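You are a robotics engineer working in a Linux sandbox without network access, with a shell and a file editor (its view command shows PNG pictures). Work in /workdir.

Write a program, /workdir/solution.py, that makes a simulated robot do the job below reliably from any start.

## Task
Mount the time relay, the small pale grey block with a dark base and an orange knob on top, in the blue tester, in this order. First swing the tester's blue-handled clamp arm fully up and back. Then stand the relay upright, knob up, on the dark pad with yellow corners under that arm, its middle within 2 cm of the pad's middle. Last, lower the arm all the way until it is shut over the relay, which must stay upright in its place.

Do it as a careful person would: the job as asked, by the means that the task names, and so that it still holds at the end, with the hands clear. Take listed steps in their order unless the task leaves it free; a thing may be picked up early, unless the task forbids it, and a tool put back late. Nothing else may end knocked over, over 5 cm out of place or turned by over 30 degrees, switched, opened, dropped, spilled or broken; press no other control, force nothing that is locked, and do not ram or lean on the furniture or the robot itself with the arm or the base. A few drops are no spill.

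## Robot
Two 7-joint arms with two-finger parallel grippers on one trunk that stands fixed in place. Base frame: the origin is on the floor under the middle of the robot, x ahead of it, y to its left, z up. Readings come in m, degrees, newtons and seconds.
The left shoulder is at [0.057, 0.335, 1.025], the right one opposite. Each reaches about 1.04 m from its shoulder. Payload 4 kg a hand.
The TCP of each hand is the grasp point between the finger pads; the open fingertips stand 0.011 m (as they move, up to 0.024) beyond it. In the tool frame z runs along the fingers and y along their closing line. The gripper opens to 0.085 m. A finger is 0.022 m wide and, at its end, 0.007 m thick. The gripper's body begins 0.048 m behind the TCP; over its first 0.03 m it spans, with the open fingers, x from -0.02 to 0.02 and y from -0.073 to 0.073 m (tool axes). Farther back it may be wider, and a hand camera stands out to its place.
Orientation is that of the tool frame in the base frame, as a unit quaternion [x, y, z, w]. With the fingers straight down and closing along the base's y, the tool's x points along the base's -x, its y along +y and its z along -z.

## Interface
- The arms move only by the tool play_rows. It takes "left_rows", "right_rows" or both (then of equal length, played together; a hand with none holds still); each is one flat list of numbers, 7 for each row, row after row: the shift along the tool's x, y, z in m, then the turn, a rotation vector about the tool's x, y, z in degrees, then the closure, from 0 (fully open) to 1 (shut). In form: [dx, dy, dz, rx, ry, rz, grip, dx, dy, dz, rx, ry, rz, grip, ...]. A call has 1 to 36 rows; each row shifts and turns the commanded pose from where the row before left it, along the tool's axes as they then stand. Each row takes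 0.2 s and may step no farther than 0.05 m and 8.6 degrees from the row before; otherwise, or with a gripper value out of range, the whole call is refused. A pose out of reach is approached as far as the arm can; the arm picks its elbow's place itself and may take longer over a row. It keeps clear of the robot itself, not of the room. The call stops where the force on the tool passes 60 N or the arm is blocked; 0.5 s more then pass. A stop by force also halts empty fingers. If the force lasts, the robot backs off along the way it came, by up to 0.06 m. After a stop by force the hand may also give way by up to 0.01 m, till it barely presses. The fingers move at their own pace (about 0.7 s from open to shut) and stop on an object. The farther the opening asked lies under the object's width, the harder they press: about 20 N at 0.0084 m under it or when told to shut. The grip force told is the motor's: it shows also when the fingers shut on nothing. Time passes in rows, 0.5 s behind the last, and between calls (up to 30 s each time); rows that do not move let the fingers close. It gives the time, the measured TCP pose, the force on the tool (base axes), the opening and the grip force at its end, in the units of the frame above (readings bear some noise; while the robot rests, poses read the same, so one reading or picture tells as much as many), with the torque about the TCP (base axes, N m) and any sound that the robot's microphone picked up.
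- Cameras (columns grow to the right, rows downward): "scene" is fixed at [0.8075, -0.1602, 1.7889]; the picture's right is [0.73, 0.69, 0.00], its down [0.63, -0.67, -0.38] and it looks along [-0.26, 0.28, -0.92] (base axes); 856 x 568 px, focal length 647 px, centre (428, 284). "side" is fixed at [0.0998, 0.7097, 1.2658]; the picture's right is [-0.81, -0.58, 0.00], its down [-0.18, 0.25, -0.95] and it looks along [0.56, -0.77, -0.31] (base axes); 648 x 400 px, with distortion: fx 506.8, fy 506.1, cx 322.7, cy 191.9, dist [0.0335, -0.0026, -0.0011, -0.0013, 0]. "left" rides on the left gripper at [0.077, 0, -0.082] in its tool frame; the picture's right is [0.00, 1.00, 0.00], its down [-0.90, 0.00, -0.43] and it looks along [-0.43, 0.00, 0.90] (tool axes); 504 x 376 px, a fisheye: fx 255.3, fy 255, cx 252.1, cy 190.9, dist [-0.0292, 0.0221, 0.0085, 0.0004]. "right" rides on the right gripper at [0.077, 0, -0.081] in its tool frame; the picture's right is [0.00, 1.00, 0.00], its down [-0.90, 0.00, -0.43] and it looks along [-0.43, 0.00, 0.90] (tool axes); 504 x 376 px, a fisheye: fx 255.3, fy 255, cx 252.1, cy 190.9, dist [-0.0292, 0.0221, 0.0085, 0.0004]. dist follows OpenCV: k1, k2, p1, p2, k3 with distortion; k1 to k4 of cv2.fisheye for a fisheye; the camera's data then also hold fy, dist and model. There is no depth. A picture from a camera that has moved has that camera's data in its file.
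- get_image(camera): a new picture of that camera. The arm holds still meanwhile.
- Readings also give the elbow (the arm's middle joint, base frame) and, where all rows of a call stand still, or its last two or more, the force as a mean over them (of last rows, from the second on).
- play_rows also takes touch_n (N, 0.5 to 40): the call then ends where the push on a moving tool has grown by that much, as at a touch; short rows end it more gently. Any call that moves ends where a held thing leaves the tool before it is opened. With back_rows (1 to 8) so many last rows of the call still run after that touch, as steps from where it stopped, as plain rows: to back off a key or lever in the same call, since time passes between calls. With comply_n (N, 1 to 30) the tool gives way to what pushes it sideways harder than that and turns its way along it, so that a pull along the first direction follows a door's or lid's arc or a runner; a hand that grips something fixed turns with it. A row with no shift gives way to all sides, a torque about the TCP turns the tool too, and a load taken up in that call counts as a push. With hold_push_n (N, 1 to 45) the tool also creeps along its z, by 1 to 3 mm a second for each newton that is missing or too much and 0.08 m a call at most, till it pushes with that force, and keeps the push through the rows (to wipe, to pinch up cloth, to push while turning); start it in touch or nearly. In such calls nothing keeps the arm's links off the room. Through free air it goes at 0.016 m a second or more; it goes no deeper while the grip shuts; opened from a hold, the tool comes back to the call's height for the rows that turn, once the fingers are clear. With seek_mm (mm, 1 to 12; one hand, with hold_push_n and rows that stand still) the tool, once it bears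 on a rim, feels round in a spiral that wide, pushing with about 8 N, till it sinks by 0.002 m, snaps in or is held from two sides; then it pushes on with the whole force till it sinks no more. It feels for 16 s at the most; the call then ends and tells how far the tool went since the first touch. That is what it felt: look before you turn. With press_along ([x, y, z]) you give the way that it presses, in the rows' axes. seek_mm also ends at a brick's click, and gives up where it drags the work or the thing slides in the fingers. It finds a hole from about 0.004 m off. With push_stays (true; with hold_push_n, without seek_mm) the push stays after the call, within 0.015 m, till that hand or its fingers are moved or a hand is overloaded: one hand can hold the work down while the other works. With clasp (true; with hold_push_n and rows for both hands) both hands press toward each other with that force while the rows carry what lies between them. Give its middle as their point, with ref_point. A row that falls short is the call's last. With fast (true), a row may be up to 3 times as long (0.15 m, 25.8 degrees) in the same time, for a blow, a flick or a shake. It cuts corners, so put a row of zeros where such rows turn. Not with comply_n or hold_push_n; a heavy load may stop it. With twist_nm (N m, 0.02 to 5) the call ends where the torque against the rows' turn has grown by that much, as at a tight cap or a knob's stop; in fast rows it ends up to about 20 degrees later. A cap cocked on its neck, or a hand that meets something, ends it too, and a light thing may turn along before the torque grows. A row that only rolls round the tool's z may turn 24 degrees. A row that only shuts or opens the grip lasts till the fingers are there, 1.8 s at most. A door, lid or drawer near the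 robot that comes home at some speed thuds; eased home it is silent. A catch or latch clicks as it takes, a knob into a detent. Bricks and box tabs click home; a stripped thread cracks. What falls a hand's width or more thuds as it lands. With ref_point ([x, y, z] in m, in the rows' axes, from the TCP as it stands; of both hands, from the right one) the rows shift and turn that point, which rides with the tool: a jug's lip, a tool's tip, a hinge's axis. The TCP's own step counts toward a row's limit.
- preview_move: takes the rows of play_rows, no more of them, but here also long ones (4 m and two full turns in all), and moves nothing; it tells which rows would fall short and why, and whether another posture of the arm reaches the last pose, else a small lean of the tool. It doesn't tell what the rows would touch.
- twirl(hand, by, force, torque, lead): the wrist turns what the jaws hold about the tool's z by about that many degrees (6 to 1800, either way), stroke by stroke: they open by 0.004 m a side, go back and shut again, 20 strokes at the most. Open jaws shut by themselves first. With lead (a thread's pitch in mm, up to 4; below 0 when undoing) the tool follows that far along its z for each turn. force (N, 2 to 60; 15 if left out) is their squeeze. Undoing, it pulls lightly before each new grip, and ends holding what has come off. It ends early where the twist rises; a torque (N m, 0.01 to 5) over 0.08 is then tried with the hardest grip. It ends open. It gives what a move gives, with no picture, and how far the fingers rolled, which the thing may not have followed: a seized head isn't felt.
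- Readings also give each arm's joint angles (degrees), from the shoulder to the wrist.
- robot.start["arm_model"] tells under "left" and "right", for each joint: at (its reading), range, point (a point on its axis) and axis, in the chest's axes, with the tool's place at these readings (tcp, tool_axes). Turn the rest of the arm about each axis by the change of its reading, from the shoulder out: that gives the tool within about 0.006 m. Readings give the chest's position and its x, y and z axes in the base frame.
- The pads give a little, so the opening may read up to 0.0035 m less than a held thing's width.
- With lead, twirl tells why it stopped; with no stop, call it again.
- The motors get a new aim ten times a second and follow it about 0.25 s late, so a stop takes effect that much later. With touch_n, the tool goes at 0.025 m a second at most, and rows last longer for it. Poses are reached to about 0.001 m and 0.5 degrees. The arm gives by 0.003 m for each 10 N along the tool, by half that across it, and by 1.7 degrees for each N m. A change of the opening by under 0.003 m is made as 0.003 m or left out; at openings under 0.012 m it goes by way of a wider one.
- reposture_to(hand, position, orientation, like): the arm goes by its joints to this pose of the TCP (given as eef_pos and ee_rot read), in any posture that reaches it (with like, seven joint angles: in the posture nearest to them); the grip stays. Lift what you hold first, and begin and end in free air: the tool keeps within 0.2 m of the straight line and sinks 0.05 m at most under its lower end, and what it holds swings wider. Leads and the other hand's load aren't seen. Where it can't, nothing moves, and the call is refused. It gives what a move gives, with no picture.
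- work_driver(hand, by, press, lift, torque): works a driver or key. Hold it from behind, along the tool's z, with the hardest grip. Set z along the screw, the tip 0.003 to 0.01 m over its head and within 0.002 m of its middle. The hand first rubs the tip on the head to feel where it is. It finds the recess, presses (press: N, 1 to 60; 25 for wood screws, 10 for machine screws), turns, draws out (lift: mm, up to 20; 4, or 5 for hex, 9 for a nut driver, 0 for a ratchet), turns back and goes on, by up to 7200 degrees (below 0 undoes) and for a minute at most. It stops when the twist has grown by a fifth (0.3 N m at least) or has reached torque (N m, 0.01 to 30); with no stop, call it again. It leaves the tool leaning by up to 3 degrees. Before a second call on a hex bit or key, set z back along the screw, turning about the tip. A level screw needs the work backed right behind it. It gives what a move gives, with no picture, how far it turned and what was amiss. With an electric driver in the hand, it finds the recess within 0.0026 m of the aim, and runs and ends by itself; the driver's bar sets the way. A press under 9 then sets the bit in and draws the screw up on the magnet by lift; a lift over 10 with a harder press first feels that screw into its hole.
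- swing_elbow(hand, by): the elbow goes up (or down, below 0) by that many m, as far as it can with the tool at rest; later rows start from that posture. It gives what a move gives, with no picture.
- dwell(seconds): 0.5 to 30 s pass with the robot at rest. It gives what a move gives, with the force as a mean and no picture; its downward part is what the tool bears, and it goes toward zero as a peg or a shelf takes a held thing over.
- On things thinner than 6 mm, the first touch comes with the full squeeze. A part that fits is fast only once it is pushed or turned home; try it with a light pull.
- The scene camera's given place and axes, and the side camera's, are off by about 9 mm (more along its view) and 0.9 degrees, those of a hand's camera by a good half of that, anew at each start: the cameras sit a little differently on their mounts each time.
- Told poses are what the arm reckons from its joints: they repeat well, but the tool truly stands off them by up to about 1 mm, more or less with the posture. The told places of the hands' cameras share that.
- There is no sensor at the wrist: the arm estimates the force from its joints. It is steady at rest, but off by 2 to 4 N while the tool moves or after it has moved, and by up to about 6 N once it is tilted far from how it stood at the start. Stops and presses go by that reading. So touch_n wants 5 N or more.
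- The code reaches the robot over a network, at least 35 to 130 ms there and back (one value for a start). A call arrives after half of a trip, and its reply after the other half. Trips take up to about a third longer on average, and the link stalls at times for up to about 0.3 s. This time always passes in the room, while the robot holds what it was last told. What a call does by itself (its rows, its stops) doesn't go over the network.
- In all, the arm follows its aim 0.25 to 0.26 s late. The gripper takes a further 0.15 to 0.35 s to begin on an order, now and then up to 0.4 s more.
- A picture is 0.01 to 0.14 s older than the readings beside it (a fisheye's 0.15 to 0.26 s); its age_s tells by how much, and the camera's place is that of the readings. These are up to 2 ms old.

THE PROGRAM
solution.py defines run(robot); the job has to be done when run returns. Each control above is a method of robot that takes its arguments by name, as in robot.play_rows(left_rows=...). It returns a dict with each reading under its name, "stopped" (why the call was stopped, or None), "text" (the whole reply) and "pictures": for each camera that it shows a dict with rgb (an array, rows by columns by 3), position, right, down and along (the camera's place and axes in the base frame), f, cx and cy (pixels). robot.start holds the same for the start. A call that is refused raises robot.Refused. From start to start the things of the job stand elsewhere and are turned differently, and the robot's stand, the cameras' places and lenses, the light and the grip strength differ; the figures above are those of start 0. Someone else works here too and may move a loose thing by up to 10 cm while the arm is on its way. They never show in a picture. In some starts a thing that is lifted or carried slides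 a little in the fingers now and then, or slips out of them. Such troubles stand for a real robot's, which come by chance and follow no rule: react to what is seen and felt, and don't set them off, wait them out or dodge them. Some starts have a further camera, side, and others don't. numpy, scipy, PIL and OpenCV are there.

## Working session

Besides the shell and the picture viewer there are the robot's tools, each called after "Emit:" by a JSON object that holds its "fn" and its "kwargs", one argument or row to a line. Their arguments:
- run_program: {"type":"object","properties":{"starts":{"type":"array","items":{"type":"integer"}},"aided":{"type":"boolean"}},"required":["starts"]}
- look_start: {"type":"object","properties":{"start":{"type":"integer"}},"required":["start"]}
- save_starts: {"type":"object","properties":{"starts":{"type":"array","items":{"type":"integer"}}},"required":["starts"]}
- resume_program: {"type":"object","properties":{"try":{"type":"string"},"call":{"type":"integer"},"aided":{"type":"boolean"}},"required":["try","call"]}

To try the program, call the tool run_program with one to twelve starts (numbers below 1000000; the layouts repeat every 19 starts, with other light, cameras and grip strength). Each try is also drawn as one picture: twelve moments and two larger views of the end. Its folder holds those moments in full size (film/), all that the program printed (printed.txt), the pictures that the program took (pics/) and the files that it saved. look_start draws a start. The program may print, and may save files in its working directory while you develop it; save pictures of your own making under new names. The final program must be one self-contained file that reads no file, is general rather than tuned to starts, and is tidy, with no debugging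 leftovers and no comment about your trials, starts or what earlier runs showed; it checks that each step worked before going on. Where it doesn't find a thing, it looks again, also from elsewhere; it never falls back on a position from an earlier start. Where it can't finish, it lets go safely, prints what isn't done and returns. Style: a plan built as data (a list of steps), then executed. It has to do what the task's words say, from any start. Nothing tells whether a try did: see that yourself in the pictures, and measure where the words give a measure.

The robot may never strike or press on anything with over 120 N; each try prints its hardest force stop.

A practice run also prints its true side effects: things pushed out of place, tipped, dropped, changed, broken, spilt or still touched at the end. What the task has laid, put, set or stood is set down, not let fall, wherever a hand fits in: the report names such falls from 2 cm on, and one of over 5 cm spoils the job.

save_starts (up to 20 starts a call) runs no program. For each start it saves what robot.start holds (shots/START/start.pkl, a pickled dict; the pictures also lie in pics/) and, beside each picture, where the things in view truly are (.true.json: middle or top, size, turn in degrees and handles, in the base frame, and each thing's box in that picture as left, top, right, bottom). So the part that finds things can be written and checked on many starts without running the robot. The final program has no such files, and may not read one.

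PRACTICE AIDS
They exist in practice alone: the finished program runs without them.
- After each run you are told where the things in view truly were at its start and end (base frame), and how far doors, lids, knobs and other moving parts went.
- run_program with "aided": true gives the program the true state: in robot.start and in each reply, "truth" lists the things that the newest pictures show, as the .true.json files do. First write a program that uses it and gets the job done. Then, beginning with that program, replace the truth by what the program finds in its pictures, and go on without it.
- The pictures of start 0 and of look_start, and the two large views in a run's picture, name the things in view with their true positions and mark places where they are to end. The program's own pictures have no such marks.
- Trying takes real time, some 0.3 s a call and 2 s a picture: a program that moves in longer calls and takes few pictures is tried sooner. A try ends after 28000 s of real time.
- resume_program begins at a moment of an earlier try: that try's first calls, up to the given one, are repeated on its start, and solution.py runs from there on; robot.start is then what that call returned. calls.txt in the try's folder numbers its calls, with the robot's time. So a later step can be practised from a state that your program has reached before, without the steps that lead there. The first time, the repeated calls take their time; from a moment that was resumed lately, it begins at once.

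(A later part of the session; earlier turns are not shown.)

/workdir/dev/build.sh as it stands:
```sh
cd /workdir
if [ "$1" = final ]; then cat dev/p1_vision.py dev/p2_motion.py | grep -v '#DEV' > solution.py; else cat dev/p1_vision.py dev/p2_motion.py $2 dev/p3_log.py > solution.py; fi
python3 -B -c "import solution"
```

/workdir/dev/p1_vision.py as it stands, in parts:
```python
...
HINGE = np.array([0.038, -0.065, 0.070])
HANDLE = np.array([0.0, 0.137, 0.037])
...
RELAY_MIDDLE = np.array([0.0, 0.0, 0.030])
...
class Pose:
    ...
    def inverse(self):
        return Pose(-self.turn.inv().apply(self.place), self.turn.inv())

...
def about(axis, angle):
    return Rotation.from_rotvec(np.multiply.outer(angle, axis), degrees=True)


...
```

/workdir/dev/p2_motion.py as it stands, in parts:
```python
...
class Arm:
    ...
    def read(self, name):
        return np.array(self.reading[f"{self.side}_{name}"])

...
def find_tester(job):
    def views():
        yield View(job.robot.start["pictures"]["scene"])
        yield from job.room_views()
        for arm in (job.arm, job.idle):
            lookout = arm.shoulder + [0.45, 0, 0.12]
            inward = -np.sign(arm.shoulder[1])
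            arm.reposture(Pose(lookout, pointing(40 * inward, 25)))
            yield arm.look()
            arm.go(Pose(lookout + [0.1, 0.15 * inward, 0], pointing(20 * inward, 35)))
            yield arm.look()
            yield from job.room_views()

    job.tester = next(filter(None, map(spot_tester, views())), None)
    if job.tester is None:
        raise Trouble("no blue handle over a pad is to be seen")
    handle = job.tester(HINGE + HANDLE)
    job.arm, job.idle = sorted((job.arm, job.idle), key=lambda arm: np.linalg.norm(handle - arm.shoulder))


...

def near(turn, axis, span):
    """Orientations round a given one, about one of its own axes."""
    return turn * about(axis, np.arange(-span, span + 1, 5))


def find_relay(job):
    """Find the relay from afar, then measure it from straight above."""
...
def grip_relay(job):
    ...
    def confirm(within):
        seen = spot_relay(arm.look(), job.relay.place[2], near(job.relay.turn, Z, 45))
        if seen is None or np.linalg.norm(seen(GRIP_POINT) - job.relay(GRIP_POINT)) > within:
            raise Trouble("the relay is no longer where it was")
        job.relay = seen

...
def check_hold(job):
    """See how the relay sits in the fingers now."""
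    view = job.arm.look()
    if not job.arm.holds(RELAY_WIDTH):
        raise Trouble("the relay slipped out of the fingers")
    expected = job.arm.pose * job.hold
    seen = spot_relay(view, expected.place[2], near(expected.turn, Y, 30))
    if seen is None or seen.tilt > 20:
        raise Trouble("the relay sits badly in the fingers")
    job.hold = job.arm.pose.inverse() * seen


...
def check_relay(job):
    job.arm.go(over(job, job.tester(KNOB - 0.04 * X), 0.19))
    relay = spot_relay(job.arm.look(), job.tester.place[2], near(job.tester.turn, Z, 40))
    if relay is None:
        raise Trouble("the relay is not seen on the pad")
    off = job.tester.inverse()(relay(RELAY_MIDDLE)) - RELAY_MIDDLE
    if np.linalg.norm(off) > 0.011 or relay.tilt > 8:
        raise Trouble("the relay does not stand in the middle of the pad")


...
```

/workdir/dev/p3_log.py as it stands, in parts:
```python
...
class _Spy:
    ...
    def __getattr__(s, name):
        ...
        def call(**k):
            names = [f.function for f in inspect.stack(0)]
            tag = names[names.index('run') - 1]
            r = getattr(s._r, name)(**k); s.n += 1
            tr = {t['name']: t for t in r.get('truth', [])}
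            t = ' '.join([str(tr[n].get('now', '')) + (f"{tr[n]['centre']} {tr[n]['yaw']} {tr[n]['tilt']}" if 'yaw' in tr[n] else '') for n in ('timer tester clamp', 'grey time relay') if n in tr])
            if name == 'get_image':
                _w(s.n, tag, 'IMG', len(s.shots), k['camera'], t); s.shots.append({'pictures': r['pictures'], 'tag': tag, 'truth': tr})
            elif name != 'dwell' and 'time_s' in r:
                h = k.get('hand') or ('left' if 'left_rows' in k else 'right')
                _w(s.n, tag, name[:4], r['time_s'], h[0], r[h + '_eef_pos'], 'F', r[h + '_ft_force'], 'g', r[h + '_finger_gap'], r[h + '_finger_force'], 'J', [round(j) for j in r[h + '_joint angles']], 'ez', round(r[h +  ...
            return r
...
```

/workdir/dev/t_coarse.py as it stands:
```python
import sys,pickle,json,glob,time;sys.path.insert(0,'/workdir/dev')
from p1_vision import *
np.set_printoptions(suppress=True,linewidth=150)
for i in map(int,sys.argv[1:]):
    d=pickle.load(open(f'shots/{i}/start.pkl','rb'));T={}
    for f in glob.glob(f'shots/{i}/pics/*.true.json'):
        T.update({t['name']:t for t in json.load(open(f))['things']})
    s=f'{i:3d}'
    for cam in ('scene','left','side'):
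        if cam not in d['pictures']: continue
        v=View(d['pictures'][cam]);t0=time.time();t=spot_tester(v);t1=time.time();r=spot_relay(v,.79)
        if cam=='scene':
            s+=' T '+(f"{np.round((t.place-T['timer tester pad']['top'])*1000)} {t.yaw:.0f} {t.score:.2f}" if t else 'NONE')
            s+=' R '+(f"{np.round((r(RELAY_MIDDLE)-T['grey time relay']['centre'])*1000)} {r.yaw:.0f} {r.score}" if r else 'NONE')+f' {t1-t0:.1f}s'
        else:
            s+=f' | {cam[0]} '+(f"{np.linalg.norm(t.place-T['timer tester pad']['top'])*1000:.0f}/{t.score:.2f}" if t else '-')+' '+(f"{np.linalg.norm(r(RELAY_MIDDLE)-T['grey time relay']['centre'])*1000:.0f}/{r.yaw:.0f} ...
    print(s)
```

```bash
cd /workdir; python3 - <<'EOF'
s=open('dev/p2_motion.py').read()
s=s.replace('''def near(turn, axis, span):
    """Orientations round a given one, about one of its own axes."""
    return turn * about(axis, np.arange(-span, span + 1, 5))


''','')
s=s.replace("near(job.relay.turn, Z, 45)","job.relay.turn, Z, 45").replace("near(expected.turn, Y, 30)","expected.turn, Y, 30").replace("near(job.tester.turn, Z, 40)","job.tester.turn, Z, 40")
s=s.replace('''    off = job.tester.inverse()(relay(RELAY_MIDDLE)) - RELAY_MIDDLE
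    if np.linalg.norm(off) > 0.011 or relay.tilt > 8:
''','''    off = job.tester.inverse()(relay.place)
    if np.linalg.norm(off[:2]) > 0.011 or abs(off[2]) > 0.015:
''')
s=s.replace('''    handle = job.tester(HINGE + HANDLE)
    job.arm, job.idle = sorted((job.arm, job.idle), key=lambda arm: np.linalg.norm(handle - arm.shoulder))
''','''    work = job.tester((HINGE + HANDLE) / 2)
    job.arm, job.idle = sorted((job.arm, job.idle), key=lambda arm: np.linalg.norm(work - arm.shoulder))
''')
open('dev/p2_motion.py','w').write(s)
s=open('dev/p3_log.py').read()
s=s.replace("for n in ('timer tester clamp', 'grey time relay') if n in tr","for n in ('timer tester clamp', 'grey time relay', 'grey time relay delay dial') if n in tr")
open('dev/p3_log.py','w').write(s)
EOF
bash dev/build.sh; python3 dev/t_coarse.py $(seq 0 37) | cut -c1-140
```

```text
  0 T [-15.  -4.  34.] 3 0.58 R [-18.  -2.  20.] -2 (0.53, 0.69) 0.2s | l 15/0.62 49/-94 | s 32/0.66 13/86
  1 T [ -4. -14. -36.] -3 0.84 R [  1. -11.  11.] -4 (0.79, 0.93) 0.2s | l 11/0.52 44/177 | s 12/0.65 49/-8
  2 T [ 6.  5. 43.] 2 0.76 R [ 8.  4. 39.] -5 (0.71, 0.85) 0.1s | l 14/0.65 47/84 | s 36/0.52 14/-4
  3 T [-15.  -5. -13.] -5 0.59 R [-14.   2.  20.] -5 (0.73, 0.87) 0.2s | l - 18/1 | s 31/0.79 43/-1
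  4 T [ -5. -13.   2.] 2 0.82 R [-3. -8. 18.] -5 (0.71, 0.86) 0.2s | l 10/0.65 27/-97 | s 24/0.48 11/-2
  5 T [-9.  0.  1.] -2 0.85 R [-7.  1. 15.] -4 (0.71, 0.81) 0.2s | l - 36/-5 | s - 30/-4
  6 T [-13.  14.  -3.] -2 0.81 R [-12.  11.  16.] -5 (0.74, 0.91) 0.1s | l 10/0.53 26/178 | s 34/0.58 -
  7 T [ 8.  9. -6.] -3 0.59 R [ 8.  8. 13.] -5 (0.82, 0.96) 0.2s | l 8/0.70 34/86 | s - -
  8 T [ 3. -3.  6.] 0 0.89 R [11. -1.  4.] -5 (0.84, 0.94) 0.1s | l 34/0.46 48/-93 | s 51/0.64 15/-6
  9 T [31. -3. 33.] 2 0.54 R [30. -7. 34.] -4 (0.74, 0.93) 0.1s | l - 29/177 | s - 72/-4
 10 T [24.  3. 14.] 0 0.64 R [25.  8. 31.] -5 (0.7, 0.87) 0.2s | l 14/0.54 50/-96 | s - 34/86
 11 T [-14.  -2.  -6.] -5 0.81 R [-10.   1.  20.] -5 (0.68, 0.95) 0.1s | l 8/0.59 - | s 41/0.63 49/-4
 12 T [3. 4. 3.] -2 0.86 R [ 6.  6. 15.] -6 (0.76, 0.95) 0.1s | l 11/0.54 30/176 | s 51/0.72 22/-7
 13 T [-8. -7. 21.] 2 0.83 R [-6. -5. 18.] -5 (0.75, 0.9) 0.1s | l 13/0.61 109/-94 | s 33/0.69 53/-3
 14 T [21.  2. 11.] 5 0.69 R [20. -3. 10.] -3 (0.71, 0.95) 0.1s | l - 30/-5 | s 26/0.61 28/-95
 15 T [ 7. -5.  1.] 2 0.85 R [ 8. -2.  5.] -5 (0.77, 0.95) 0.2s | l 19/0.57 15/-5 | s 31/0.72 83/85
 16 T [-14.  -2.   2.] 0 0.73 R [-18.  -3.  41.] -5 (0.82, 0.86) 0.1s | l - 33/-4 | s 36/0.58 64/-5
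 17 T [  7. -10.  -7.] 0 0.85 R [  8. -10.  -3.] -5 (0.74, 0.96) 0.2s | l 8/0.44 48/85 | s 20/0.57 45/177
 18 T [-9.  7. -5.] 2 0.82 R [-7. 10.  6.] -5 (0.83, 0.95) 0.2s | l - 50/-94 | s 26/0.54 54/-1
 19 T [-6. -1.  2.] 2 0.66 R [-16.   4.  15.] 85 (0.55, 0.7) 0.2s | l - 45/174 | s - -
 20 T [-3.  2. 27.] 0 0.57 R [-1.  4. 23.] -3 (0.65, 0.88) 0.1s | l 39/0.46 29/175 | s 12/0.69 32/84
 21 T [-17. -22. -10.] -3 0.87 R [-15. -22.   0.] -5 (0.82, 0.96) 0.1s | l - 47/84 | s 13/0.65 34/-5
 22 T [18. -2. -1.] -2 0.69 R [16. -2. 30.] -6 (0.76, 0.97) 0.2s | l - - | s 34/0.63 66/-6
 23 T [ -2.  -8. -25.] -2 0.87 R [ 5. -8. 12.] -4 (0.77, 0.94) 0.1s | l - 48/-103 | s - 30/-93
 24 T [ -8.   1. -16.] -2 0.74 R [-5. -1. 14.] -5 (0.81, 0.94) 0.1s | l 20/0.52 36/-6 | s 32/0.70 73/86
 25 T [10.  8.  1.] 0 0.86 R [7. 7. 9.] -4 (0.73, 0.84) 0.1s | l - 40/176 | s 44/0.60 73/-4
 26 T [ 7. 13.  7.] 2 0.56 R [10. 14. 20.] -5 (0.8, 0.93) 0.1s | l - 48/85 | s - 67/-5
 27 T [-3. -4. 29.] 0 0.60 R [-3. -8. 20.] -5 (0.77, 0.9) 0.1s | l 5/0.43 49/85 | s - -
 28 T [ -9.   5. -47.] -5 0.52 R [-6. 11. 23.] -4 (0.83, 0.95) 0.1s | l - 43/177 | s - 62/-97
 29 T [  9.   9. -19.] -5 0.58 R [11. 12. 20.] -4 (0.8, 0.94) 0.1s | l 19/0.49 27/-5 | s 17/0.42 56/-5
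 30 T [-16.   3.  16.] 0 0.55 R [-15.   5.  14.] -4 (0.82, 0.93) 0.1s | l 8/0.63 64/83 | s 32/0.46 14/-3
 31 T [ 20.   5. -11.] 0 0.80 R [21.  5. 21.] -4 (0.76, 0.94) 0.2s | l 12/0.62 24/177 | s - 62/-3
 32 T [ -4.   7. -15.] -3 0.78 R [-10.  10.  15.] -5 (0.78, 0.9) 0.1s | l - 31/-94 | s 13/0.79 39/2
 33 T [  2. -20. -50.] 2 0.72 R [-1. -8.  5.] -5 (0.79, 0.94) 0.1s | l 5/0.53 27/-5 | s - 49/-96
 34 T [-7. -1. 31.] 3 0.67 R [-5. -2. 11.] -4 (0.82, 0.96) 0.1s | l 11/0.64 33/-4 | s - -
 35 T [-2. 12. 10.] -2 0.70 R [-0. 16. 22.] -5 (0.69, 0.81) 0.2s | l - 15/-5 | s 41/0.58 71/-5
 36 T [-5. -1.  5.] -2 0.58 R [ 3.  3. 19.] -6 (0.71, 0.95) 0.1s | l - 30/84 | s 47/0.68 80/-95
 37 T [-5. -3. 18.] 3 0.57 R [-3. -2. 16.] -4 (0.84, 0.95) 0.2s | l - 56/-4 | s - 59/-5
```

Emit:
{"fn": "run_program", "kwargs": {
  "starts": [0,2,4,5,6,8,9,13,14,16,17,18],
  "aided": true
}}

```text
start 0: the program ran to its end; ended at 195 s after 119 calls; force stops 0; side effects: none; picture: runs/011_start0/film.png
truly, at the start (base frame, m): timer tester clamp middle [0.888, 0.053, 0.876], turned to -0.0 degrees (shut 0.0, open 80.0); grey time relay middle [0.574, 0.259, 0.82], turned -95.0 degrees; timer tester pad top [0.85, 0.04, 0.802], turned -90.0 degrees; grey time relay delay dial middle [0.559, 0.261, 0.861], turned to 0.0 degrees (shut 0.0, open 150.0); red voltage regulator knob middle [0.63, 0.42, 0.889], turned to 0.0 degrees (shut 0.0, open 270.0); yellow cam switch knob middle [0.628, -0.117, 0.856], turned to 0.0 degrees (shut 0.0, open 150.0); red voltage regulator middle [0.642, 0.421, 0.834], turned -86.0 degrees
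truly, at the end (base frame, m): timer tester clamp middle [0.888, 0.053, 0.877], turned to 0.0 degrees (shut 0.0, open 80.0); grey time relay middle [0.85, 0.04, 0.832], turned -91.0 degrees; timer tester pad top [0.85, 0.04, 0.802], turned -90.0 degrees; grey time relay delay dial middle [0.835, 0.04, 0.873], turned to 0.0 degrees (shut 0.0, open 150.0); yellow cam switch knob middle [0.628, -0.117, 0.856], turned to 0.0 degrees (shut 0.0, open 150.0); yellow cam switch middle [0.646, -0.116, 0.817], turned -86.0 degrees; black cam switch knob middle [0.628, -0.255, 0.856], turned to 0.0 degrees (shut 0.0, open 150.0); regulator tester clamp middle [0.919, 0.365, 0.995], turned to 80.0 degrees (shut 0.0, open 80.0); black cam switch middle [0.646, -0.256, 0.817], turned -93.0 degrees; red voltage regulator knob middle [0.63, 0.42, 0.889], turned to 0.0 degrees (shut 0.0, open 270.0)
truly, parts that move: timer tester clamp turns from 0 (shut) to 80 (open) degrees: -0 at the start, -0 to 80 on the way, 0 at the end; grey time relay delay dial turns from 0 (shut) to 150 (open) degrees: 0 at the start, 0 to 0 on the way, 0 at the end; red voltage regulator knob turns from 0 (shut) to 270 (open) degrees: 0 at the start, 0 to 0 on the way, 0 at the end; yellow cam switch knob turns from 0 (shut) to 150 (open) degrees: 0 at the start, 0 to 0 on the way, 0 at the end; black cam switch knob turns from 0 (shut) to 150 (open) degrees: 0 at the start, 0 to 0 on the way, 0 at the end; regulator tester clamp turns from 0 (shut) to 80 (open) degrees: 80 at the start, 80 to 80 on the way, 80 at the end; timer tester start button slides from 0 (shut) to 3 (open) mm: -0 at the start, -0 to -0 on the way, -0 at the end; timer tester power switch turns from 0 (shut) to 50 (open) degrees: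 -0 at the start, -0 to -0 on the way, -0 at the end
Could not swing the clamp fully open: the fingers missed the handle
Could not swing the clamp fully open: the fingers missed the handle
Could not swing the clamp fully open: the fingers missed the handle
Could not swing the clamp fully open: the fingers missed the handle
Could not carry the relay to the pad: stopped in row 15 (left hand): the held thing left the tool; the commanded pose is now the measured one
Could not shut the clamp: the fingers missed the handle
The relay stands on the pad and the clamp is shut.

start 2: the program ran to its end; ended at 119 s after 76 calls; force stops 0; side effects: none; picture: runs/011_start2/film.png
truly, at the start (base frame, m): timer tester clamp middle [0.888, 0.003, 0.876], turned to -0.0 degrees (shut 0.0, open 80.0); grey time relay middle [0.735, 0.189, 0.82], turned -95.0 degrees; timer tester pad top [0.85, -0.01, 0.802], turned -90.0 degrees; yellow cam switch knob middle [0.628, -0.157, 0.856], turned to 0.0 degrees (shut 0.0, open 150.0)
truly, at the end (base frame, m): timer tester clamp middle [0.888, 0.003, 0.877], turned to 0.0 degrees (shut 0.0, open 80.0); grey time relay middle [0.849, -0.01, 0.832], turned -90.0 degrees; timer tester pad top [0.85, -0.01, 0.802], turned -90.0 degrees; grey time relay delay dial middle [0.834, -0.01, 0.873], turned to 0.0 degrees (shut 0.0, open 150.0); yellow cam switch knob middle [0.628, -0.157, 0.856], turned to 0.0 degrees (shut 0.0, open 150.0); yellow cam switch middle [0.646, -0.156, 0.817], turned -86.0 degrees; black cam switch knob middle [0.628, -0.295, 0.856], turned to 0.0 degrees (shut 0.0, open 150.0); regulator tester clamp middle [0.919, 0.315, 0.995], turned to 80.0 degrees (shut 0.0, open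 80.0); black cam switch middle [0.646, -0.296, 0.817], turned -93.0 degrees; red voltage regulator knob middle [0.63, 0.37, 0.889], turned to 0.0 degrees (shut 0.0, open 270.0)
truly, parts that move: timer tester clamp turns from 0 (shut) to 80 (open) degrees: -0 at the start, -0 to 80 on the way, 0 at the end; yellow cam switch knob turns from 0 (shut) to 150 (open) degrees: 0 at the start, 0 to 0 on the way, 0 at the end; black cam switch knob turns from 0 (shut) to 150 (open) degrees: 0 at the start, 0 to 0 on the way, 0 at the end; grey time relay delay dial turns from 0 (shut) to 150 (open) degrees: 0 at the start, 0 to 0 on the way, 0 at the end; regulator tester clamp turns from 0 (shut) to 80 (open) degrees: 80 at the start, 80 to 80 on the way, 80 at the end; red voltage regulator knob turns from 0 (shut) to 270 (open) degrees: 0 at the start, 0 to 0 on the way, 0 at the end; timer tester start button slides from 0 (shut) to 3 (open) mm: -0 at the start, -0 to -0 on the way, -0 at the end; timer tester power switch turns from 0 (shut) to 50 (open) degrees: -0 at the start, -0 to -0 on the way, -0 at the end
The relay stands on the pad and the clamp is shut.

start 4: the program ran to its end; ended at 105 s after 77 calls; force stops 0; side effects: none; picture: runs/011_start4/film.png
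truly, at the start (base frame, m): timer tester clamp middle [0.838, -0.047, 0.876], turned to -0.0 degrees (shut 0.0, open 80.0); grey time relay middle [0.604, -0.106, 0.82], turned -95.0 degrees; timer tester pad top [0.8, -0.06, 0.802], turned -90.0 degrees; grey time relay delay dial middle [0.589, -0.104, 0.861], turned to 0.0 degrees (shut 0.0, open 150.0); yellow cam switch knob middle [0.578, -0.287, 0.856], turned to 0.0 degrees (shut 0.0, open 150.0); red voltage regulator knob middle [0.58, 0.32, 0.889], turned to 0.0 degrees (shut 0.0, open 270.0)
truly, at the end (base frame, m): timer tester clamp middle [0.838, -0.047, 0.877], turned to 0.1 degrees (shut 0.0, open 80.0); grey time relay middle [0.802, -0.061, 0.832], turned -90.0 degrees; timer tester pad top [0.8, -0.06, 0.802], turned -90.0 degrees; grey time relay delay dial middle [0.787, -0.061, 0.873], turned to 0.0 degrees (shut 0.0, open 150.0); yellow cam switch knob middle [0.578, -0.287, 0.856], turned to 0.0 degrees (shut 0.0, open 150.0); yellow cam switch middle [0.596, -0.286, 0.817], turned -86.0 degrees; red voltage regulator knob middle [0.58, 0.32, 0.889], turned to 0.0 degrees (shut 0.0, open 270.0); regulator tester clamp middle [0.869, 0.265, 0.995], turned to 80.0 degrees (shut 0.0, open 80.0); grey resistance box ones dial middle [0.576, 0.52, 0.856], turned to 0.0 degrees (shut 0.0, open 270.0); grey resistance box tens dial middle [0.579, 0.573, 0.856], turned to 210.0 degrees (shut 0.0, open 270.0); grey resistance box hundreds dial middle [0.582, 0.627, 0.856], turned to 120.0 degrees (shut 0.0, open 270.0); red voltage regulator middle [0.592, 0.321, 0.834], turned -86.0 degrees; black cam switch knob middle [0.578, -0.425, 0.856], turned to 0.0 degrees (shut 0.0, open 150.0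); grey resistance box thousands dial middle [0.584, 0.681, 0.856], turned to 0.0 degrees (shut 0.0, open 270.0); grey resistance box middle [0.59, 0.6, 0.822], turned -93.0 degrees
truly, parts that move: timer tester clamp turns from 0 (shut) to 80 (open) degrees: -0 at the start, -0 to 80 on the way, 0.1 at the end; grey time relay delay dial turns from 0 (shut) to 150 (open) degrees: 0 at the start, 0 to 0 on the way, 0 at the end; yellow cam switch knob turns from 0 (shut) to 150 (open) degrees: 0 at the start, 0 to 0 on the way, 0 at the end; red voltage regulator knob turns from 0 (shut) to 270 (open) degrees: 0 at the start, 0 to 0 on the way, 0 at the end; grey resistance box ones dial turns from 0 (shut) to 270 (open) degrees: 0 at the start, 0 to 0 on the way, 0 at the end; grey resistance box tens dial turns from 0 (shut) to 270 (open) degrees: 210 at the start, 210 to 210 on the way, 210 at the end; grey resistance box hundreds dial turns from 0 (shut) to 270 (open) degrees: 120 at the start, 120 to 120 on the way, 120 at the end; grey resistance box thousands dial turns from 0 (shut) to 270 (open) degrees: 0 at the start, 0 to 0 on the way, 0 at the end
The relay stands on the pad and the clamp is shut.

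start 5: the program ran to its end; ended at 134 s after 94 calls; force stops 0; side effects: none; picture: runs/011_start5/film.png
truly, at the start (base frame, m): timer tester clamp middle [0.838, -0.047, 0.876], turned to -0.0 degrees (shut 0.0, open 80.0); grey time relay middle [0.566, 0.008, 0.82], turned -95.0 degrees; timer tester pad top [0.8, -0.06, 0.802], turned -90.0 degrees; yellow cam switch knob middle [0.578, -0.243, 0.856], turned to 0.0 degrees (shut 0.0, open 150.0); grey time relay delay dial middle [0.551, 0.01, 0.861], turned to 0.0 degrees (shut 0.0, open 150.0); yellow cam switch middle [0.596, -0.242, 0.817], turned -86.0 degrees; black cam switch knob middle [0.578, -0.381, 0.856], turned to 0.0 degrees (shut 0.0, open 150.0); black cam switch middle [0.596, -0.382, 0.817], turned -93.0 degrees; red voltage regulator knob middle [0.58, 0.32, 0.889], turned to 0.0 degrees (shut 0.0, open 270.0)
truly, at the end (base frame, m): timer tester clamp middle [0.838, -0.047, 0.877], turned to 0.0 degrees (shut 0.0, open 80.0); grey time relay middle [0.801, -0.06, 0.832], turned -90.0 degrees; timer tester pad top [0.8, -0.06, 0.802], turned -90.0 degrees; grey time relay delay dial middle [0.786, -0.06, 0.873], turned to 0.0 degrees (shut 0.0, open 150.0); yellow cam switch knob middle [0.578, -0.243, 0.856], turned to 0.0 degrees (shut 0.0, open 150.0); yellow cam switch middle [0.596, -0.242, 0.817], turned -86.0 degrees; red voltage regulator knob middle [0.58, 0.32, 0.889], turned to 0.0 degrees (shut 0.0, open 270.0); grey resistance box ones dial middle [0.576, 0.52, 0.856], turned to 0.0 degrees (shut 0.0, open 270.0); regulator tester clamp middle [0.869, 0.265, 0.995], turned to 80.0 degrees (shut 0.0, open 80.0); grey resistance box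 tens dial middle [0.579, 0.573, 0.856], turned to 210.0 degrees (shut 0.0, open 270.0); black cam switch knob middle [0.578, -0.381, 0.856], turned to 0.0 degrees (shut 0.0, open 150.0); grey resistance box hundreds dial middle [0.582, 0.627, 0.856], turned to 120.0 degrees (shut 0.0, open 270.0); black cam switch middle [0.596, -0.382, 0.817], turned -93.0 degrees; red voltage regulator middle [0.592, 0.321, 0.834], turned -86.0 degrees; grey resistance box thousands dial middle [0.584, 0.681, 0.856], turned to 0.0 degrees (shut 0.0, open 270.0); grey resistance box middle [0.59, 0.6, 0.822], turned -93.0 degrees
truly, parts that move: timer tester clamp turns from 0 (shut) to 80 (open) degrees: -0 at the start, -0 to 80 on the way, 0 at the end; yellow cam switch knob turns from 0 (shut) to 150 (open) degrees: 0 at the start, 0 to 0 on the way, 0 at the end; grey time relay delay dial turns from 0 (shut) to 150 (open) degrees: 0 at the start, 0 to 0 on the way, 0 at the end; black cam switch knob turns from 0 (shut) to 150 (open) degrees: 0 at the start, 0 to 0 on the way, 0 at the end; red voltage regulator knob turns from 0 (shut) to 270 (open) degrees: 0 at the start, 0 to 0 on the way, 0 at the end; grey resistance box ones dial turns from 0 (shut) to 270 (open) degrees: 0 at the start, 0 to 0 on the way, 0 at the end; grey resistance box tens dial turns from 0 (shut) to 270 (open) degrees: 210 at the start, 210 to 210 on the way, 210 at the end; grey resistance box hundreds dial turns from 0 (shut) to 270 (open) degrees: 120 at the start, 120 to 120 on the way, 120 at the end
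Could not carry the relay to the pad: stopped in row 6 (right hand): the held thing left the tool; the commanded pose is now the measured one
The relay stands on the pad and the clamp is shut.

start 6: the program ran to its end; ended at 130 s after 97 calls; force stops 0; side effects: none; picture: runs/011_start6/film.png
truly, at the start (base frame, m): timer tester clamp middle [0.888, 0.003, 0.876], turned to -0.0 degrees (shut 0.0, open 80.0); grey time relay middle [0.745, 0.171, 0.82], turned -95.0 degrees; timer tester pad top [0.85, -0.01, 0.802], turned -90.0 degrees; yellow cam switch knob middle [0.628, -0.171, 0.856], turned to 0.0 degrees (shut 0.0, open 150.0)
truly, at the end (base frame, m): timer tester clamp middle [0.888, 0.003, 0.877], turned to 0.0 degrees (shut 0.0, open 80.0); grey time relay middle [0.849, -0.01, 0.832], turned -91.0 degrees; timer tester pad top [0.85, -0.01, 0.802], turned -90.0 degrees; grey time relay delay dial middle [0.834, -0.01, 0.873], turned to 0.0 degrees (shut 0.0, open 150.0); yellow cam switch knob middle [0.628, -0.171, 0.856], turned to 0.0 degrees (shut 0.0, open 150.0); yellow cam switch middle [0.646, -0.17, 0.817], turned -86.0 degrees; black cam switch knob middle [0.628, -0.309, 0.856], turned to 0.0 degrees (shut 0.0, open 150.0); regulator tester clamp middle [0.919, 0.315, 0.995], turned to 80.0 degrees (shut 0.0, open 80.0); black cam switch middle [0.646, -0.31, 0.817], turned -93.0 degrees; red voltage regulator knob middle [0.63, 0.37, 0.889], turned to 0.0 degrees (shut 0.0, open 270.0)
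truly, parts that move: timer tester clamp turns from 0 (shut) to 80 (open) degrees: -0 at the start, -0 to 80 on the way, 0 at the end; yellow cam switch knob turns from 0 (shut) to 150 (open) degrees: 0 at the start, 0 to 0 on the way, 0 at the end; black cam switch knob turns from 0 (shut) to 150 (open) degrees: 0 at the start, 0 to 0 on the way, 0 at the end; grey time relay delay dial turns from 0 (shut) to 150 (open) degrees: 0 at the start, 0 to 0 on the way, 0 at the end; regulator tester clamp turns from 0 (shut) to 80 (open) degrees: 80 at the start, 80 to 80 on the way, 80 at the end; red voltage regulator knob turns from 0 (shut) to 270 (open) degrees: 0 at the start, 0 to 0 on the way, 0 at the end; timer tester start button slides from 0 (shut) to 3 (open) mm: -0 at the start, -0 to -0 on the way, -0 at the end; timer tester power switch turns from 0 (shut) to 50 (open) degrees: -0 at the start, -0 to -0 on the way, -0 at the end
Could not carry the relay to the pad: the relay sits badly in the fingers
The relay stands on the pad and the clamp is shut.

start 8: the program ran to its end; ended at 115 s after 76 calls; force stops 0; side effects: none; picture: runs/011_start8/film.png
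truly, at the start (base frame, m): timer tester clamp middle [0.888, -0.046, 0.876], turned to -0.0 degrees (shut 0.0, open 80.0); grey time relay middle [0.619, 0.084, 0.82], turned -95.0 degrees; timer tester pad top [0.85, -0.06, 0.802], turned -90.0 degrees; yellow cam switch knob middle [0.628, -0.29, 0.856], turned to 0.0 degrees (shut 0.0, open 150.0); yellow cam switch middle [0.646, -0.289, 0.817], turned -86.0 degrees; black cam switch knob middle [0.628, -0.428, 0.856], turned to 0.0 degrees (shut 0.0, open 150.0); grey time relay delay dial middle [0.604, 0.086, 0.861], turned to 0.0 degrees (shut 0.0, open 150.0); black cam switch middle [0.646, -0.429, 0.817], turned -93.0 degrees
truly, at the end (base frame, m): timer tester clamp middle [0.888, -0.046, 0.877], turned to 0.0 degrees (shut 0.0, open 80.0); grey time relay middle [0.85, -0.06, 0.832], turned -90.0 degrees; timer tester pad top [0.85, -0.06, 0.802], turned -90.0 degrees; grey time relay delay dial middle [0.835, -0.06, 0.873], turned to 0.0 degrees (shut 0.0, open 150.0); yellow cam switch knob middle [0.628, -0.29, 0.856], turned to 0.0 degrees (shut 0.0, open 150.0); yellow cam switch middle [0.646, -0.289, 0.817], turned -86.0 degrees; regulator tester clamp middle [0.919, 0.266, 0.995], turned to 80.0 degrees (shut 0.0, open 80.0); red voltage regulator knob middle [0.63, 0.32, 0.889], turned to 0.0 degrees (shut 0.0, open 270.0); grey resistance box ones dial middle [0.626, 0.52, 0.856], turned to 0.0 degrees (shut 0.0, open 270.0); grey resistance box tens dial middle [0.629, 0.574, 0.856], turned to 210.0 degrees (shut 0.0, open 270.0); black cam switch knob middle [0.628, -0.428, 0.856], turned to 0.0 degrees (shut 0.0, open 150.0); grey resistance box hundreds dial middle [0.631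, 0.627, 0.856], turned to 120.0 degrees (shut 0.0, open 270.0)
truly, parts that move: timer tester clamp turns from 0 (shut) to 80 (open) degrees: -0 at the start, -0 to 80 on the way, 0 at the end; yellow cam switch knob turns from 0 (shut) to 150 (open) degrees: 0 at the start, 0 to 0 on the way, 0 at the end; black cam switch knob turns from 0 (shut) to 150 (open) degrees: 0 at the start, 0 to 0 on the way, 0 at the end; grey time relay delay dial turns from 0 (shut) to 150 (open) degrees: 0 at the start, 0 to 0 on the way, 0 at the end; red voltage regulator knob turns from 0 (shut) to 270 (open) degrees: 0 at the start, 0 to 0 on the way, 0 at the end; grey resistance box ones dial turns from 0 (shut) to 270 (open) degrees: 0 at the start, 0 to 0 on the way, 0 at the end; grey resistance box tens dial turns from 0 (shut) to 270 (open) degrees: 210 at the start, 210 to 210 on the way, 210 at the end; grey resistance box hundreds dial turns from 0 (shut) to 270 (open) degrees: 120 at the start, 120 to 120 on the way, 120 at the end
The relay stands on the pad and the clamp is shut.

start 9: the program ran to its end; ended at 115 s after 79 calls; force stops 0; side effects: none; picture: runs/011_start9/film.png
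truly, at the start (base frame, m): timer tester clamp middle [0.938, 0.003, 0.876], turned to -0.0 degrees (shut 0.0, open 80.0); grey time relay middle [0.784, 0.184, 0.82], turned -95.0 degrees; timer tester pad top [0.9, -0.01, 0.802], turned -90.0 degrees
truly, at the end (base frame, m): timer tester clamp middle [0.938, 0.003, 0.877], turned to 0.0 degrees (shut 0.0, open 80.0); grey time relay middle [0.901, -0.009, 0.832], turned -90.0 degrees; timer tester pad top [0.9, -0.01, 0.802], turned -90.0 degrees; grey time relay delay dial middle [0.886, -0.009, 0.873], turned to 0.0 degrees (shut 0.0, open 150.0); regulator tester clamp middle [0.969, 0.315, 0.995], turned to 80.0 degrees (shut 0.0, open 80.0); yellow cam switch knob middle [0.721, -0.331, 0.856], turned to 0.0 degrees (shut 0.0, open 150.0); yellow cam switch middle [0.739, -0.33, 0.817], turned -86.0 degrees; red voltage regulator knob middle [0.68, 0.37, 0.889], turned to 0.0 degrees (shut 0.0, open 270.0)
truly, parts that move: timer tester clamp turns from 0 (shut) to 80 (open) degrees: -0 at the start, -0 to 80 on the way, 0 at the end; grey time relay delay dial turns from 0 (shut) to 150 (open) degrees: 0 at the start, 0 to 0 on the way, 0 at the end; regulator tester clamp turns from 0 (shut) to 80 (open) degrees: 80 at the start, 80 to 80 on the way, 80 at the end; yellow cam switch knob turns from 0 (shut) to 150 (open) degrees: 0 at the start, 0 to 0 on the way, 0 at the end; red voltage regulator knob turns from 0 (shut) to 270 (open) degrees: 0 at the start, 0 to 0 on the way, 0 at the end; timer tester start button slides from 0 (shut) to 3 (open) mm: -0 at the start, -0 to -0 on the way, -0 at the end; timer tester power switch turns from 0 (shut) to 50 (open) degrees: -0 at the start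, -0 to -0 on the way, -0 at the end; regulator tester power switch turns from 0 (shut) to 50 (open) degrees: -0 at the start, -0 to -0 on the way, -0 at the end
The relay stands on the pad and the clamp is shut.

start 13: the program ran to its end; ended at 111 s after 77 calls; force stops 0; side effects: none; picture: runs/011_start13/film.png
truly, at the start (base frame, m): timer tester clamp middle [0.888, -0.047, 0.876], turned to -0.0 degrees (shut 0.0, open 80.0); grey time relay middle [0.597, -0.103, 0.82], turned -95.0 degrees; timer tester pad top [0.85, -0.06, 0.802], turned -90.0 degrees; grey time relay delay dial middle [0.582, -0.101, 0.861], turned to 0.0 degrees (shut 0.0, open 150.0); red voltage regulator knob middle [0.63, 0.32, 0.889], turned to 0.0 degrees (shut 0.0, open 270.0); yellow cam switch knob middle [0.628, -0.309, 0.856], turned to 0.0 degrees (shut 0.0, open 150.0)
truly, at the end (base frame, m): timer tester clamp middle [0.888, -0.047, 0.877], turned to 0.0 degrees (shut 0.0, open 80.0); grey time relay middle [0.852, -0.059, 0.832], turned -90.0 degrees; timer tester pad top [0.85, -0.06, 0.802], turned -90.0 degrees; grey time relay delay dial middle [0.837, -0.059, 0.873], turned to 0.0 degrees (shut 0.0, open 150.0); yellow cam switch knob middle [0.628, -0.309, 0.856], turned to 0.0 degrees (shut 0.0, open 150.0); yellow cam switch middle [0.646, -0.308, 0.817], turned -86.0 degrees; regulator tester clamp middle [0.919, 0.265, 0.995], turned to 80.0 degrees (shut 0.0, open 80.0); red voltage regulator knob middle [0.63, 0.32, 0.889], turned to 0.0 degrees (shut 0.0, open 270.0); grey resistance box ones dial middle [0.626, 0.52, 0.856], turned to 0.0 degrees (shut 0.0, open 270.0); grey resistance box tens dial middle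 [0.629, 0.573, 0.856], turned to 210.0 degrees (shut 0.0, open 270.0); grey resistance box hundreds dial middle [0.632, 0.627, 0.856], turned to 120.0 degrees (shut 0.0, open 270.0)
truly, parts that move: timer tester clamp turns from 0 (shut) to 80 (open) degrees: -0 at the start, -0 to 80 on the way, 0 at the end; grey time relay delay dial turns from 0 (shut) to 150 (open) degrees: 0 at the start, 0 to 0 on the way, 0 at the end; red voltage regulator knob turns from 0 (shut) to 270 (open) degrees: 0 at the start, 0 to 0 on the way, 0 at the end; yellow cam switch knob turns from 0 (shut) to 150 (open) degrees: 0 at the start, 0 to 0 on the way, 0 at the end; grey resistance box ones dial turns from 0 (shut) to 270 (open) degrees: 0 at the start, 0 to 0 on the way, 0 at the end; grey resistance box tens dial turns from 0 (shut) to 270 (open) degrees: 210 at the start, 210 to 210 on the way, 210 at the end; grey resistance box hundreds dial turns from 0 (shut) to 270 (open) degrees: 120 at the start, 120 to 120 on the way, 120 at the end; black cam switch knob turns from 0 (shut) to 150 (open) degrees: 0 at the start, 0 to 0 on the way, 0 at the end
The relay stands on the pad and the clamp is shut.

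start 14: the program ran to its end; ended at 107 s after 76 calls; force stops 0; side effects: none; picture: runs/011_start14/film.png
truly, at the start (base frame, m): timer tester clamp middle [0.888, 0.053, 0.876], turned to -0.0 degrees (shut 0.0, open 80.0); grey time relay middle [0.635, 0.28, 0.82], turned -95.0 degrees; timer tester pad top [0.85, 0.04, 0.802], turned -90.0 degrees; grey time relay delay dial middle [0.62, 0.282, 0.861], turned to 0.0 degrees (shut 0.0, open 150.0); yellow cam switch knob middle [0.628, -0.25, 0.856], turned to 0.0 degrees (shut 0.0, open 150.0); yellow cam switch middle [0.646, -0.249, 0.817], turned -86.0 degrees; red voltage regulator knob middle [0.63, 0.42, 0.889], turned to 0.0 degrees (shut 0.0, open 270.0); black cam switch knob middle [0.628, -0.388, 0.856], turned to 0.0 degrees (shut 0.0, open 150.0); red voltage regulator middle [0.642, 0.421, 0.834], turned -86.0 degrees; black cam switch middle [0.646, -0.389, 0.817], turned -93.0 degrees
truly, at the end (base frame, m): timer tester clamp middle [0.888, 0.053, 0.877], turned to 0.0 degrees (shut 0.0, open 80.0); grey time relay middle [0.85, 0.039, 0.832], turned -91.0 degrees; timer tester pad top [0.85, 0.04, 0.802], turned -90.0 degrees; grey time relay delay dial middle [0.835, 0.039, 0.873], turned to 0.0 degrees (shut 0.0, open 150.0); yellow cam switch knob middle [0.628, -0.25, 0.856], turned to 0.0 degrees (shut 0.0, open 150.0); regulator tester clamp middle [0.919, 0.365, 0.995], turned to 80.0 degrees (shut 0.0, open 80.0); yellow cam switch middle [0.646, -0.249, 0.817], turned -86.0 degrees; black cam switch knob middle [0.628, -0.388, 0.856], turned to 0.0 degrees (shut 0.0, open 150.0); red voltage regulator knob middle [0.63, 0.42, 0.889],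 turned to 0.0 degrees (shut 0.0, open 270.0)
truly, parts that move: timer tester clamp turns from 0 (shut) to 80 (open) degrees: -0 at the start, -0 to 80 on the way, 0 at the end; grey time relay delay dial turns from 0 (shut) to 150 (open) degrees: 0 at the start, 0 to 0 on the way, 0 at the end; yellow cam switch knob turns from 0 (shut) to 150 (open) degrees: 0 at the start, 0 to 0 on the way, 0 at the end; red voltage regulator knob turns from 0 (shut) to 270 (open) degrees: 0 at the start, 0 to 0 on the way, 0 at the end; black cam switch knob turns from 0 (shut) to 150 (open) degrees: 0 at the start, 0 to 0 on the way, 0 at the end; regulator tester clamp turns from 0 (shut) to 80 (open) degrees: 80 at the start, 80 to 80 on the way, 80 at the end; timer tester start button slides from 0 (shut) to 3 (open) mm: -0 at the start, -0 to -0 on the way, -0 at the end; timer tester power switch turns from 0 (shut) to 50 (open) degrees: -0 at the start, -0 to -0 on the way, -0 at the end
The relay stands on the pad and the clamp is shut.

start 16: the program ran to its end; ended at 108 s after 76 calls; force stops 0; side effects: none; picture: runs/011_start16/film.png
truly, at the start (base frame, m): timer tester clamp middle [0.838, -0.047, 0.876], turned to -0.0 degrees (shut 0.0, open 80.0); grey time relay middle [0.529, 0.062, 0.82], turned -95.0 degrees; timer tester pad top [0.8, -0.06, 0.802], turned -90.0 degrees; grey time relay delay dial middle [0.514, 0.064, 0.861], turned to 0.0 degrees (shut 0.0, open 150.0); red voltage regulator knob middle [0.58, 0.32, 0.889], turned to 0.0 degrees (shut 0.0, open 270.0); yellow cam switch knob middle [0.548, -0.381, 0.856], turned to 0.0 degrees (shut 0.0, open 150.0)
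truly, at the end (base frame, m): timer tester clamp middle [0.838, -0.047, 0.877], turned to 0.0 degrees (shut 0.0, open 80.0); grey time relay middle [0.802, -0.061, 0.832], turned -90.0 degrees; timer tester pad top [0.8, -0.06, 0.802], turned -90.0 degrees; grey time relay delay dial middle [0.787, -0.061, 0.873], turned to 0.0 degrees (shut 0.0, open 150.0); red voltage regulator knob middle [0.58, 0.32, 0.889], turned to 0.0 degrees (shut 0.0, open 270.0); grey resistance box ones dial middle [0.576, 0.52, 0.856], turned to 0.0 degrees (shut 0.0, open 270.0); regulator tester clamp middle [0.869, 0.265, 0.995], turned to 80.0 degrees (shut 0.0, open 80.0); grey resistance box tens dial middle [0.579, 0.573, 0.856], turned to 210.0 degrees (shut 0.0, open 270.0); yellow cam switch knob middle [0.548, -0.381, 0.856], turned to 0.0 degrees (shut 0.0, open 150.0); grey resistance box hundreds dial middle [0.582, 0.627, 0.856], turned to 120.0 degrees (shut 0.0, open 270.0); yellow cam switch middle [0.566, -0.38, 0.817], turned -86.0 degrees; red voltage regulator middle [0.592, 0.321, 0.834], turned -86.0 degrees; grey resistance box thousands dial middle [0.584, 0.681, 0.856], turned to 0.0 degrees (shut 0.0, open 270.0); grey resistance box middle [0.59, 0.6, 0.822], turned -93.0 degrees
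truly, parts that move: timer tester clamp turns from 0 (shut) to 80 (open) degrees: -0 at the start, -0 to 80 on the way, 0 at the end; grey time relay delay dial turns from 0 (shut) to 150 (open) degrees: 0 at the start, 0 to 0 on the way, 0 at the end; red voltage regulator knob turns from 0 (shut) to 270 (open) degrees: 0 at the start, 0 to 0 on the way, 0 at the end; yellow cam switch knob turns from 0 (shut) to 150 (open) degrees: 0 at the start, 0 to 0 on the way, 0 at the end; grey resistance box ones dial turns from 0 (shut) to 270 (open) degrees: 0 at the start, 0 to 0 on the way, 0 at the end; grey resistance box tens dial turns from 0 (shut) to 270 (open) degrees: 210 at the start, 210 to 210 on the way, 210 at the end; grey resistance box hundreds dial turns from 0 (shut) to 270 (open) degrees: 120 at the start, 120 to 120 on the way, 120 at the end; grey resistance box thousands dial turns from 0 (shut) to 270 (open) degrees: 0 at the start, 0 to 0 on the way, 0 at the end
The relay stands on the pad and the clamp is shut.

start 17: the program ran to its end; ended at 133 s after 94 calls; force stops 0; side effects: none; picture: runs/011_start17/film.png
truly, at the start (base frame, m): timer tester clamp middle [0.938, 0.004, 0.876], turned to -0.0 degrees (shut 0.0, open 80.0); grey time relay middle [0.659, 0.266, 0.82], turned -95.0 degrees; timer tester pad top [0.9, -0.01, 0.802], turned -90.0 degrees; grey time relay delay dial middle [0.644, 0.268, 0.861], turned to 0.0 degrees (shut 0.0, open 150.0); red voltage regulator knob middle [0.68, 0.37, 0.889], turned to 0.0 degrees (shut 0.0, open 270.0); red voltage regulator middle [0.692, 0.371, 0.834], turned -86.0 degrees; yellow cam switch knob middle [0.73, -0.331, 0.856], turned to 0.0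 degrees (shut 0.0, open 150.0)
truly, at the end (base frame, m): timer tester clamp middle [0.938, 0.004, 0.877], turned to 0.0 degrees (shut 0.0, open 80.0); grey time relay middle [0.901, -0.009, 0.832], turned -90.0 degrees; timer tester pad top [0.9, -0.01, 0.802], turned -90.0 degrees; grey time relay delay dial middle [0.886, -0.009, 0.873], turned to 0.3 degrees (shut 0.0, open 150.0); regulator tester clamp middle [0.969, 0.316, 0.995], turned to 80.0 degrees (shut 0.0, open 80.0); yellow cam switch knob middle [0.73, -0.331, 0.856], turned to 0.0 degrees (shut 0.0, open 150.0); yellow cam switch middle [0.748, -0.33, 0.817], turned -86.0 degrees; red voltage regulator knob middle [0.68, 0.37, 0.889], turned to 0.0 degrees (shut 0.0, open 270.0)
truly, parts that move: timer tester clamp turns from 0 (shut) to 80 (open) degrees: -0 at the start, -0 to 80 on the way, 0 at the end; grey time relay delay dial turns from 0 (shut) to 150 (open) degrees: 0 at the start, 0 to 1 on the way, 0.3 at the end; red voltage regulator knob turns from 0 (shut) to 270 (open) degrees: 0 at the start, 0 to 0 on the way, 0 at the end; yellow cam switch knob turns from 0 (shut) to 150 (open) degrees: 0 at the start, 0 to 0 on the way, 0 at the end; regulator tester clamp turns from 0 (shut) to 80 (open) degrees: 80 at the start, 80 to 80 on the way, 80 at the end; timer tester start button slides from 0 (shut) to 3 (open) mm: -0 at the start, -0 to -0 on the way, -0 at the end; timer tester power switch turns from 0 (shut) to 50 (open) degrees: -0 at the start, -0 to -0 on the way, -0 at the end; regulator tester power switch turns from 0 (shut) to 50 (open) degrees: -0 at the start, -0 to -0 on the way, -0 at the end
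Could not carry the relay to the pad: stopped in row 8 (left hand): the held thing left the tool; the commanded pose is now the measured one
The relay stands on the pad and the clamp is shut.

start 18: the program ran to its end; ended at 113 s after 76 calls; force stops 0; side effects: none; picture: runs/011_start18/film.png
truly, at the start (base frame, m): timer tester clamp middle [0.888, 0.004, 0.876], turned to -0.0 degrees (shut 0.0, open 80.0); grey time relay middle [0.684, -0.098, 0.82], turned -95.0 degrees; timer tester pad top [0.85, -0.01, 0.802], turned -90.0 degrees; yellow cam switch knob middle [0.628, -0.289, 0.856], turned to 0.0 degrees (shut 0.0, open 150.0); red voltage regulator knob middle [0.63, 0.37, 0.889], turned to 0.0 degrees (shut 0.0, open 270.0); grey time relay delay dial middle [0.669, -0.096, 0.861], turned to 0.0 degrees (shut 0.0, open 150.0); yellow cam switch middle [0.646, -0.288, 0.817], turned -86.0 degrees; red voltage regulator middle [0.642, 0.371, 0.834], turned -86.0 degrees; black cam switch knob middle [0.628, -0.427, 0.856], turned to 0.0 degrees (shut 0.0, open 150.0); black cam switch middle [0.646, -0.428, 0.817], turned -93.0 degrees
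truly, at the end (base frame, m): timer tester clamp middle [0.888, 0.004, 0.877], turned to 0.0 degrees (shut 0.0, open 80.0); grey time relay middle [0.852, -0.011, 0.832], turned -90.0 degrees; timer tester pad top [0.85, -0.01, 0.802], turned -90.0 degrees; grey time relay delay dial middle [0.837, -0.011, 0.873], turned to 0.0 degrees (shut 0.0, open 150.0); yellow cam switch knob middle [0.628, -0.289, 0.856], turned to 0.0 degrees (shut 0.0, open 150.0); regulator tester clamp middle [0.919, 0.316, 0.995], turned to 80.0 degrees (shut 0.0, open 80.0); yellow cam switch middle [0.646, -0.288, 0.817], turned -86.0 degrees; black cam switch knob middle [0.628, -0.427, 0.856], turned to 0.0 degrees (shut 0.0, open 150.0); red voltage regulator knob middle [0.63, 0.37, 0.889], turned to 0.0 degrees (shut 0.0, open 270.0)
truly, parts that move: timer tester clamp turns from 0 (shut) to 80 (open) degrees: -0 at the start, -0 to 80 on the way, 0 at the end; yellow cam switch knob turns from 0 (shut) to 150 (open) degrees: 0 at the start, 0 to 0 on the way, 0 at the end; red voltage regulator knob turns from 0 (shut) to 270 (open) degrees: 0 at the start, 0 to 0 on the way, 0 at the end; grey time relay delay dial turns from 0 (shut) to 150 (open) degrees: 0 at the start, 0 to 0 on the way, 0 at the end; black cam switch knob turns from 0 (shut) to 150 (open) degrees: 0 at the start, 0 to 0 on the way, 0 at the end; regulator tester clamp turns from 0 (shut) to 80 (open) degrees: 80 at the start, 80 to 80 on the way, 80 at the end; timer tester start button slides from 0 (shut) to 3 (open) mm: -0 at the start, -0 to -0 on the way, -0 at the end; timer tester power switch turns from 0 (shut) to 50 (open) degrees: -0 at the start, -0 to -0 on the way, -0 at the end
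The relay stands on the pad and the clamp is shut.
```

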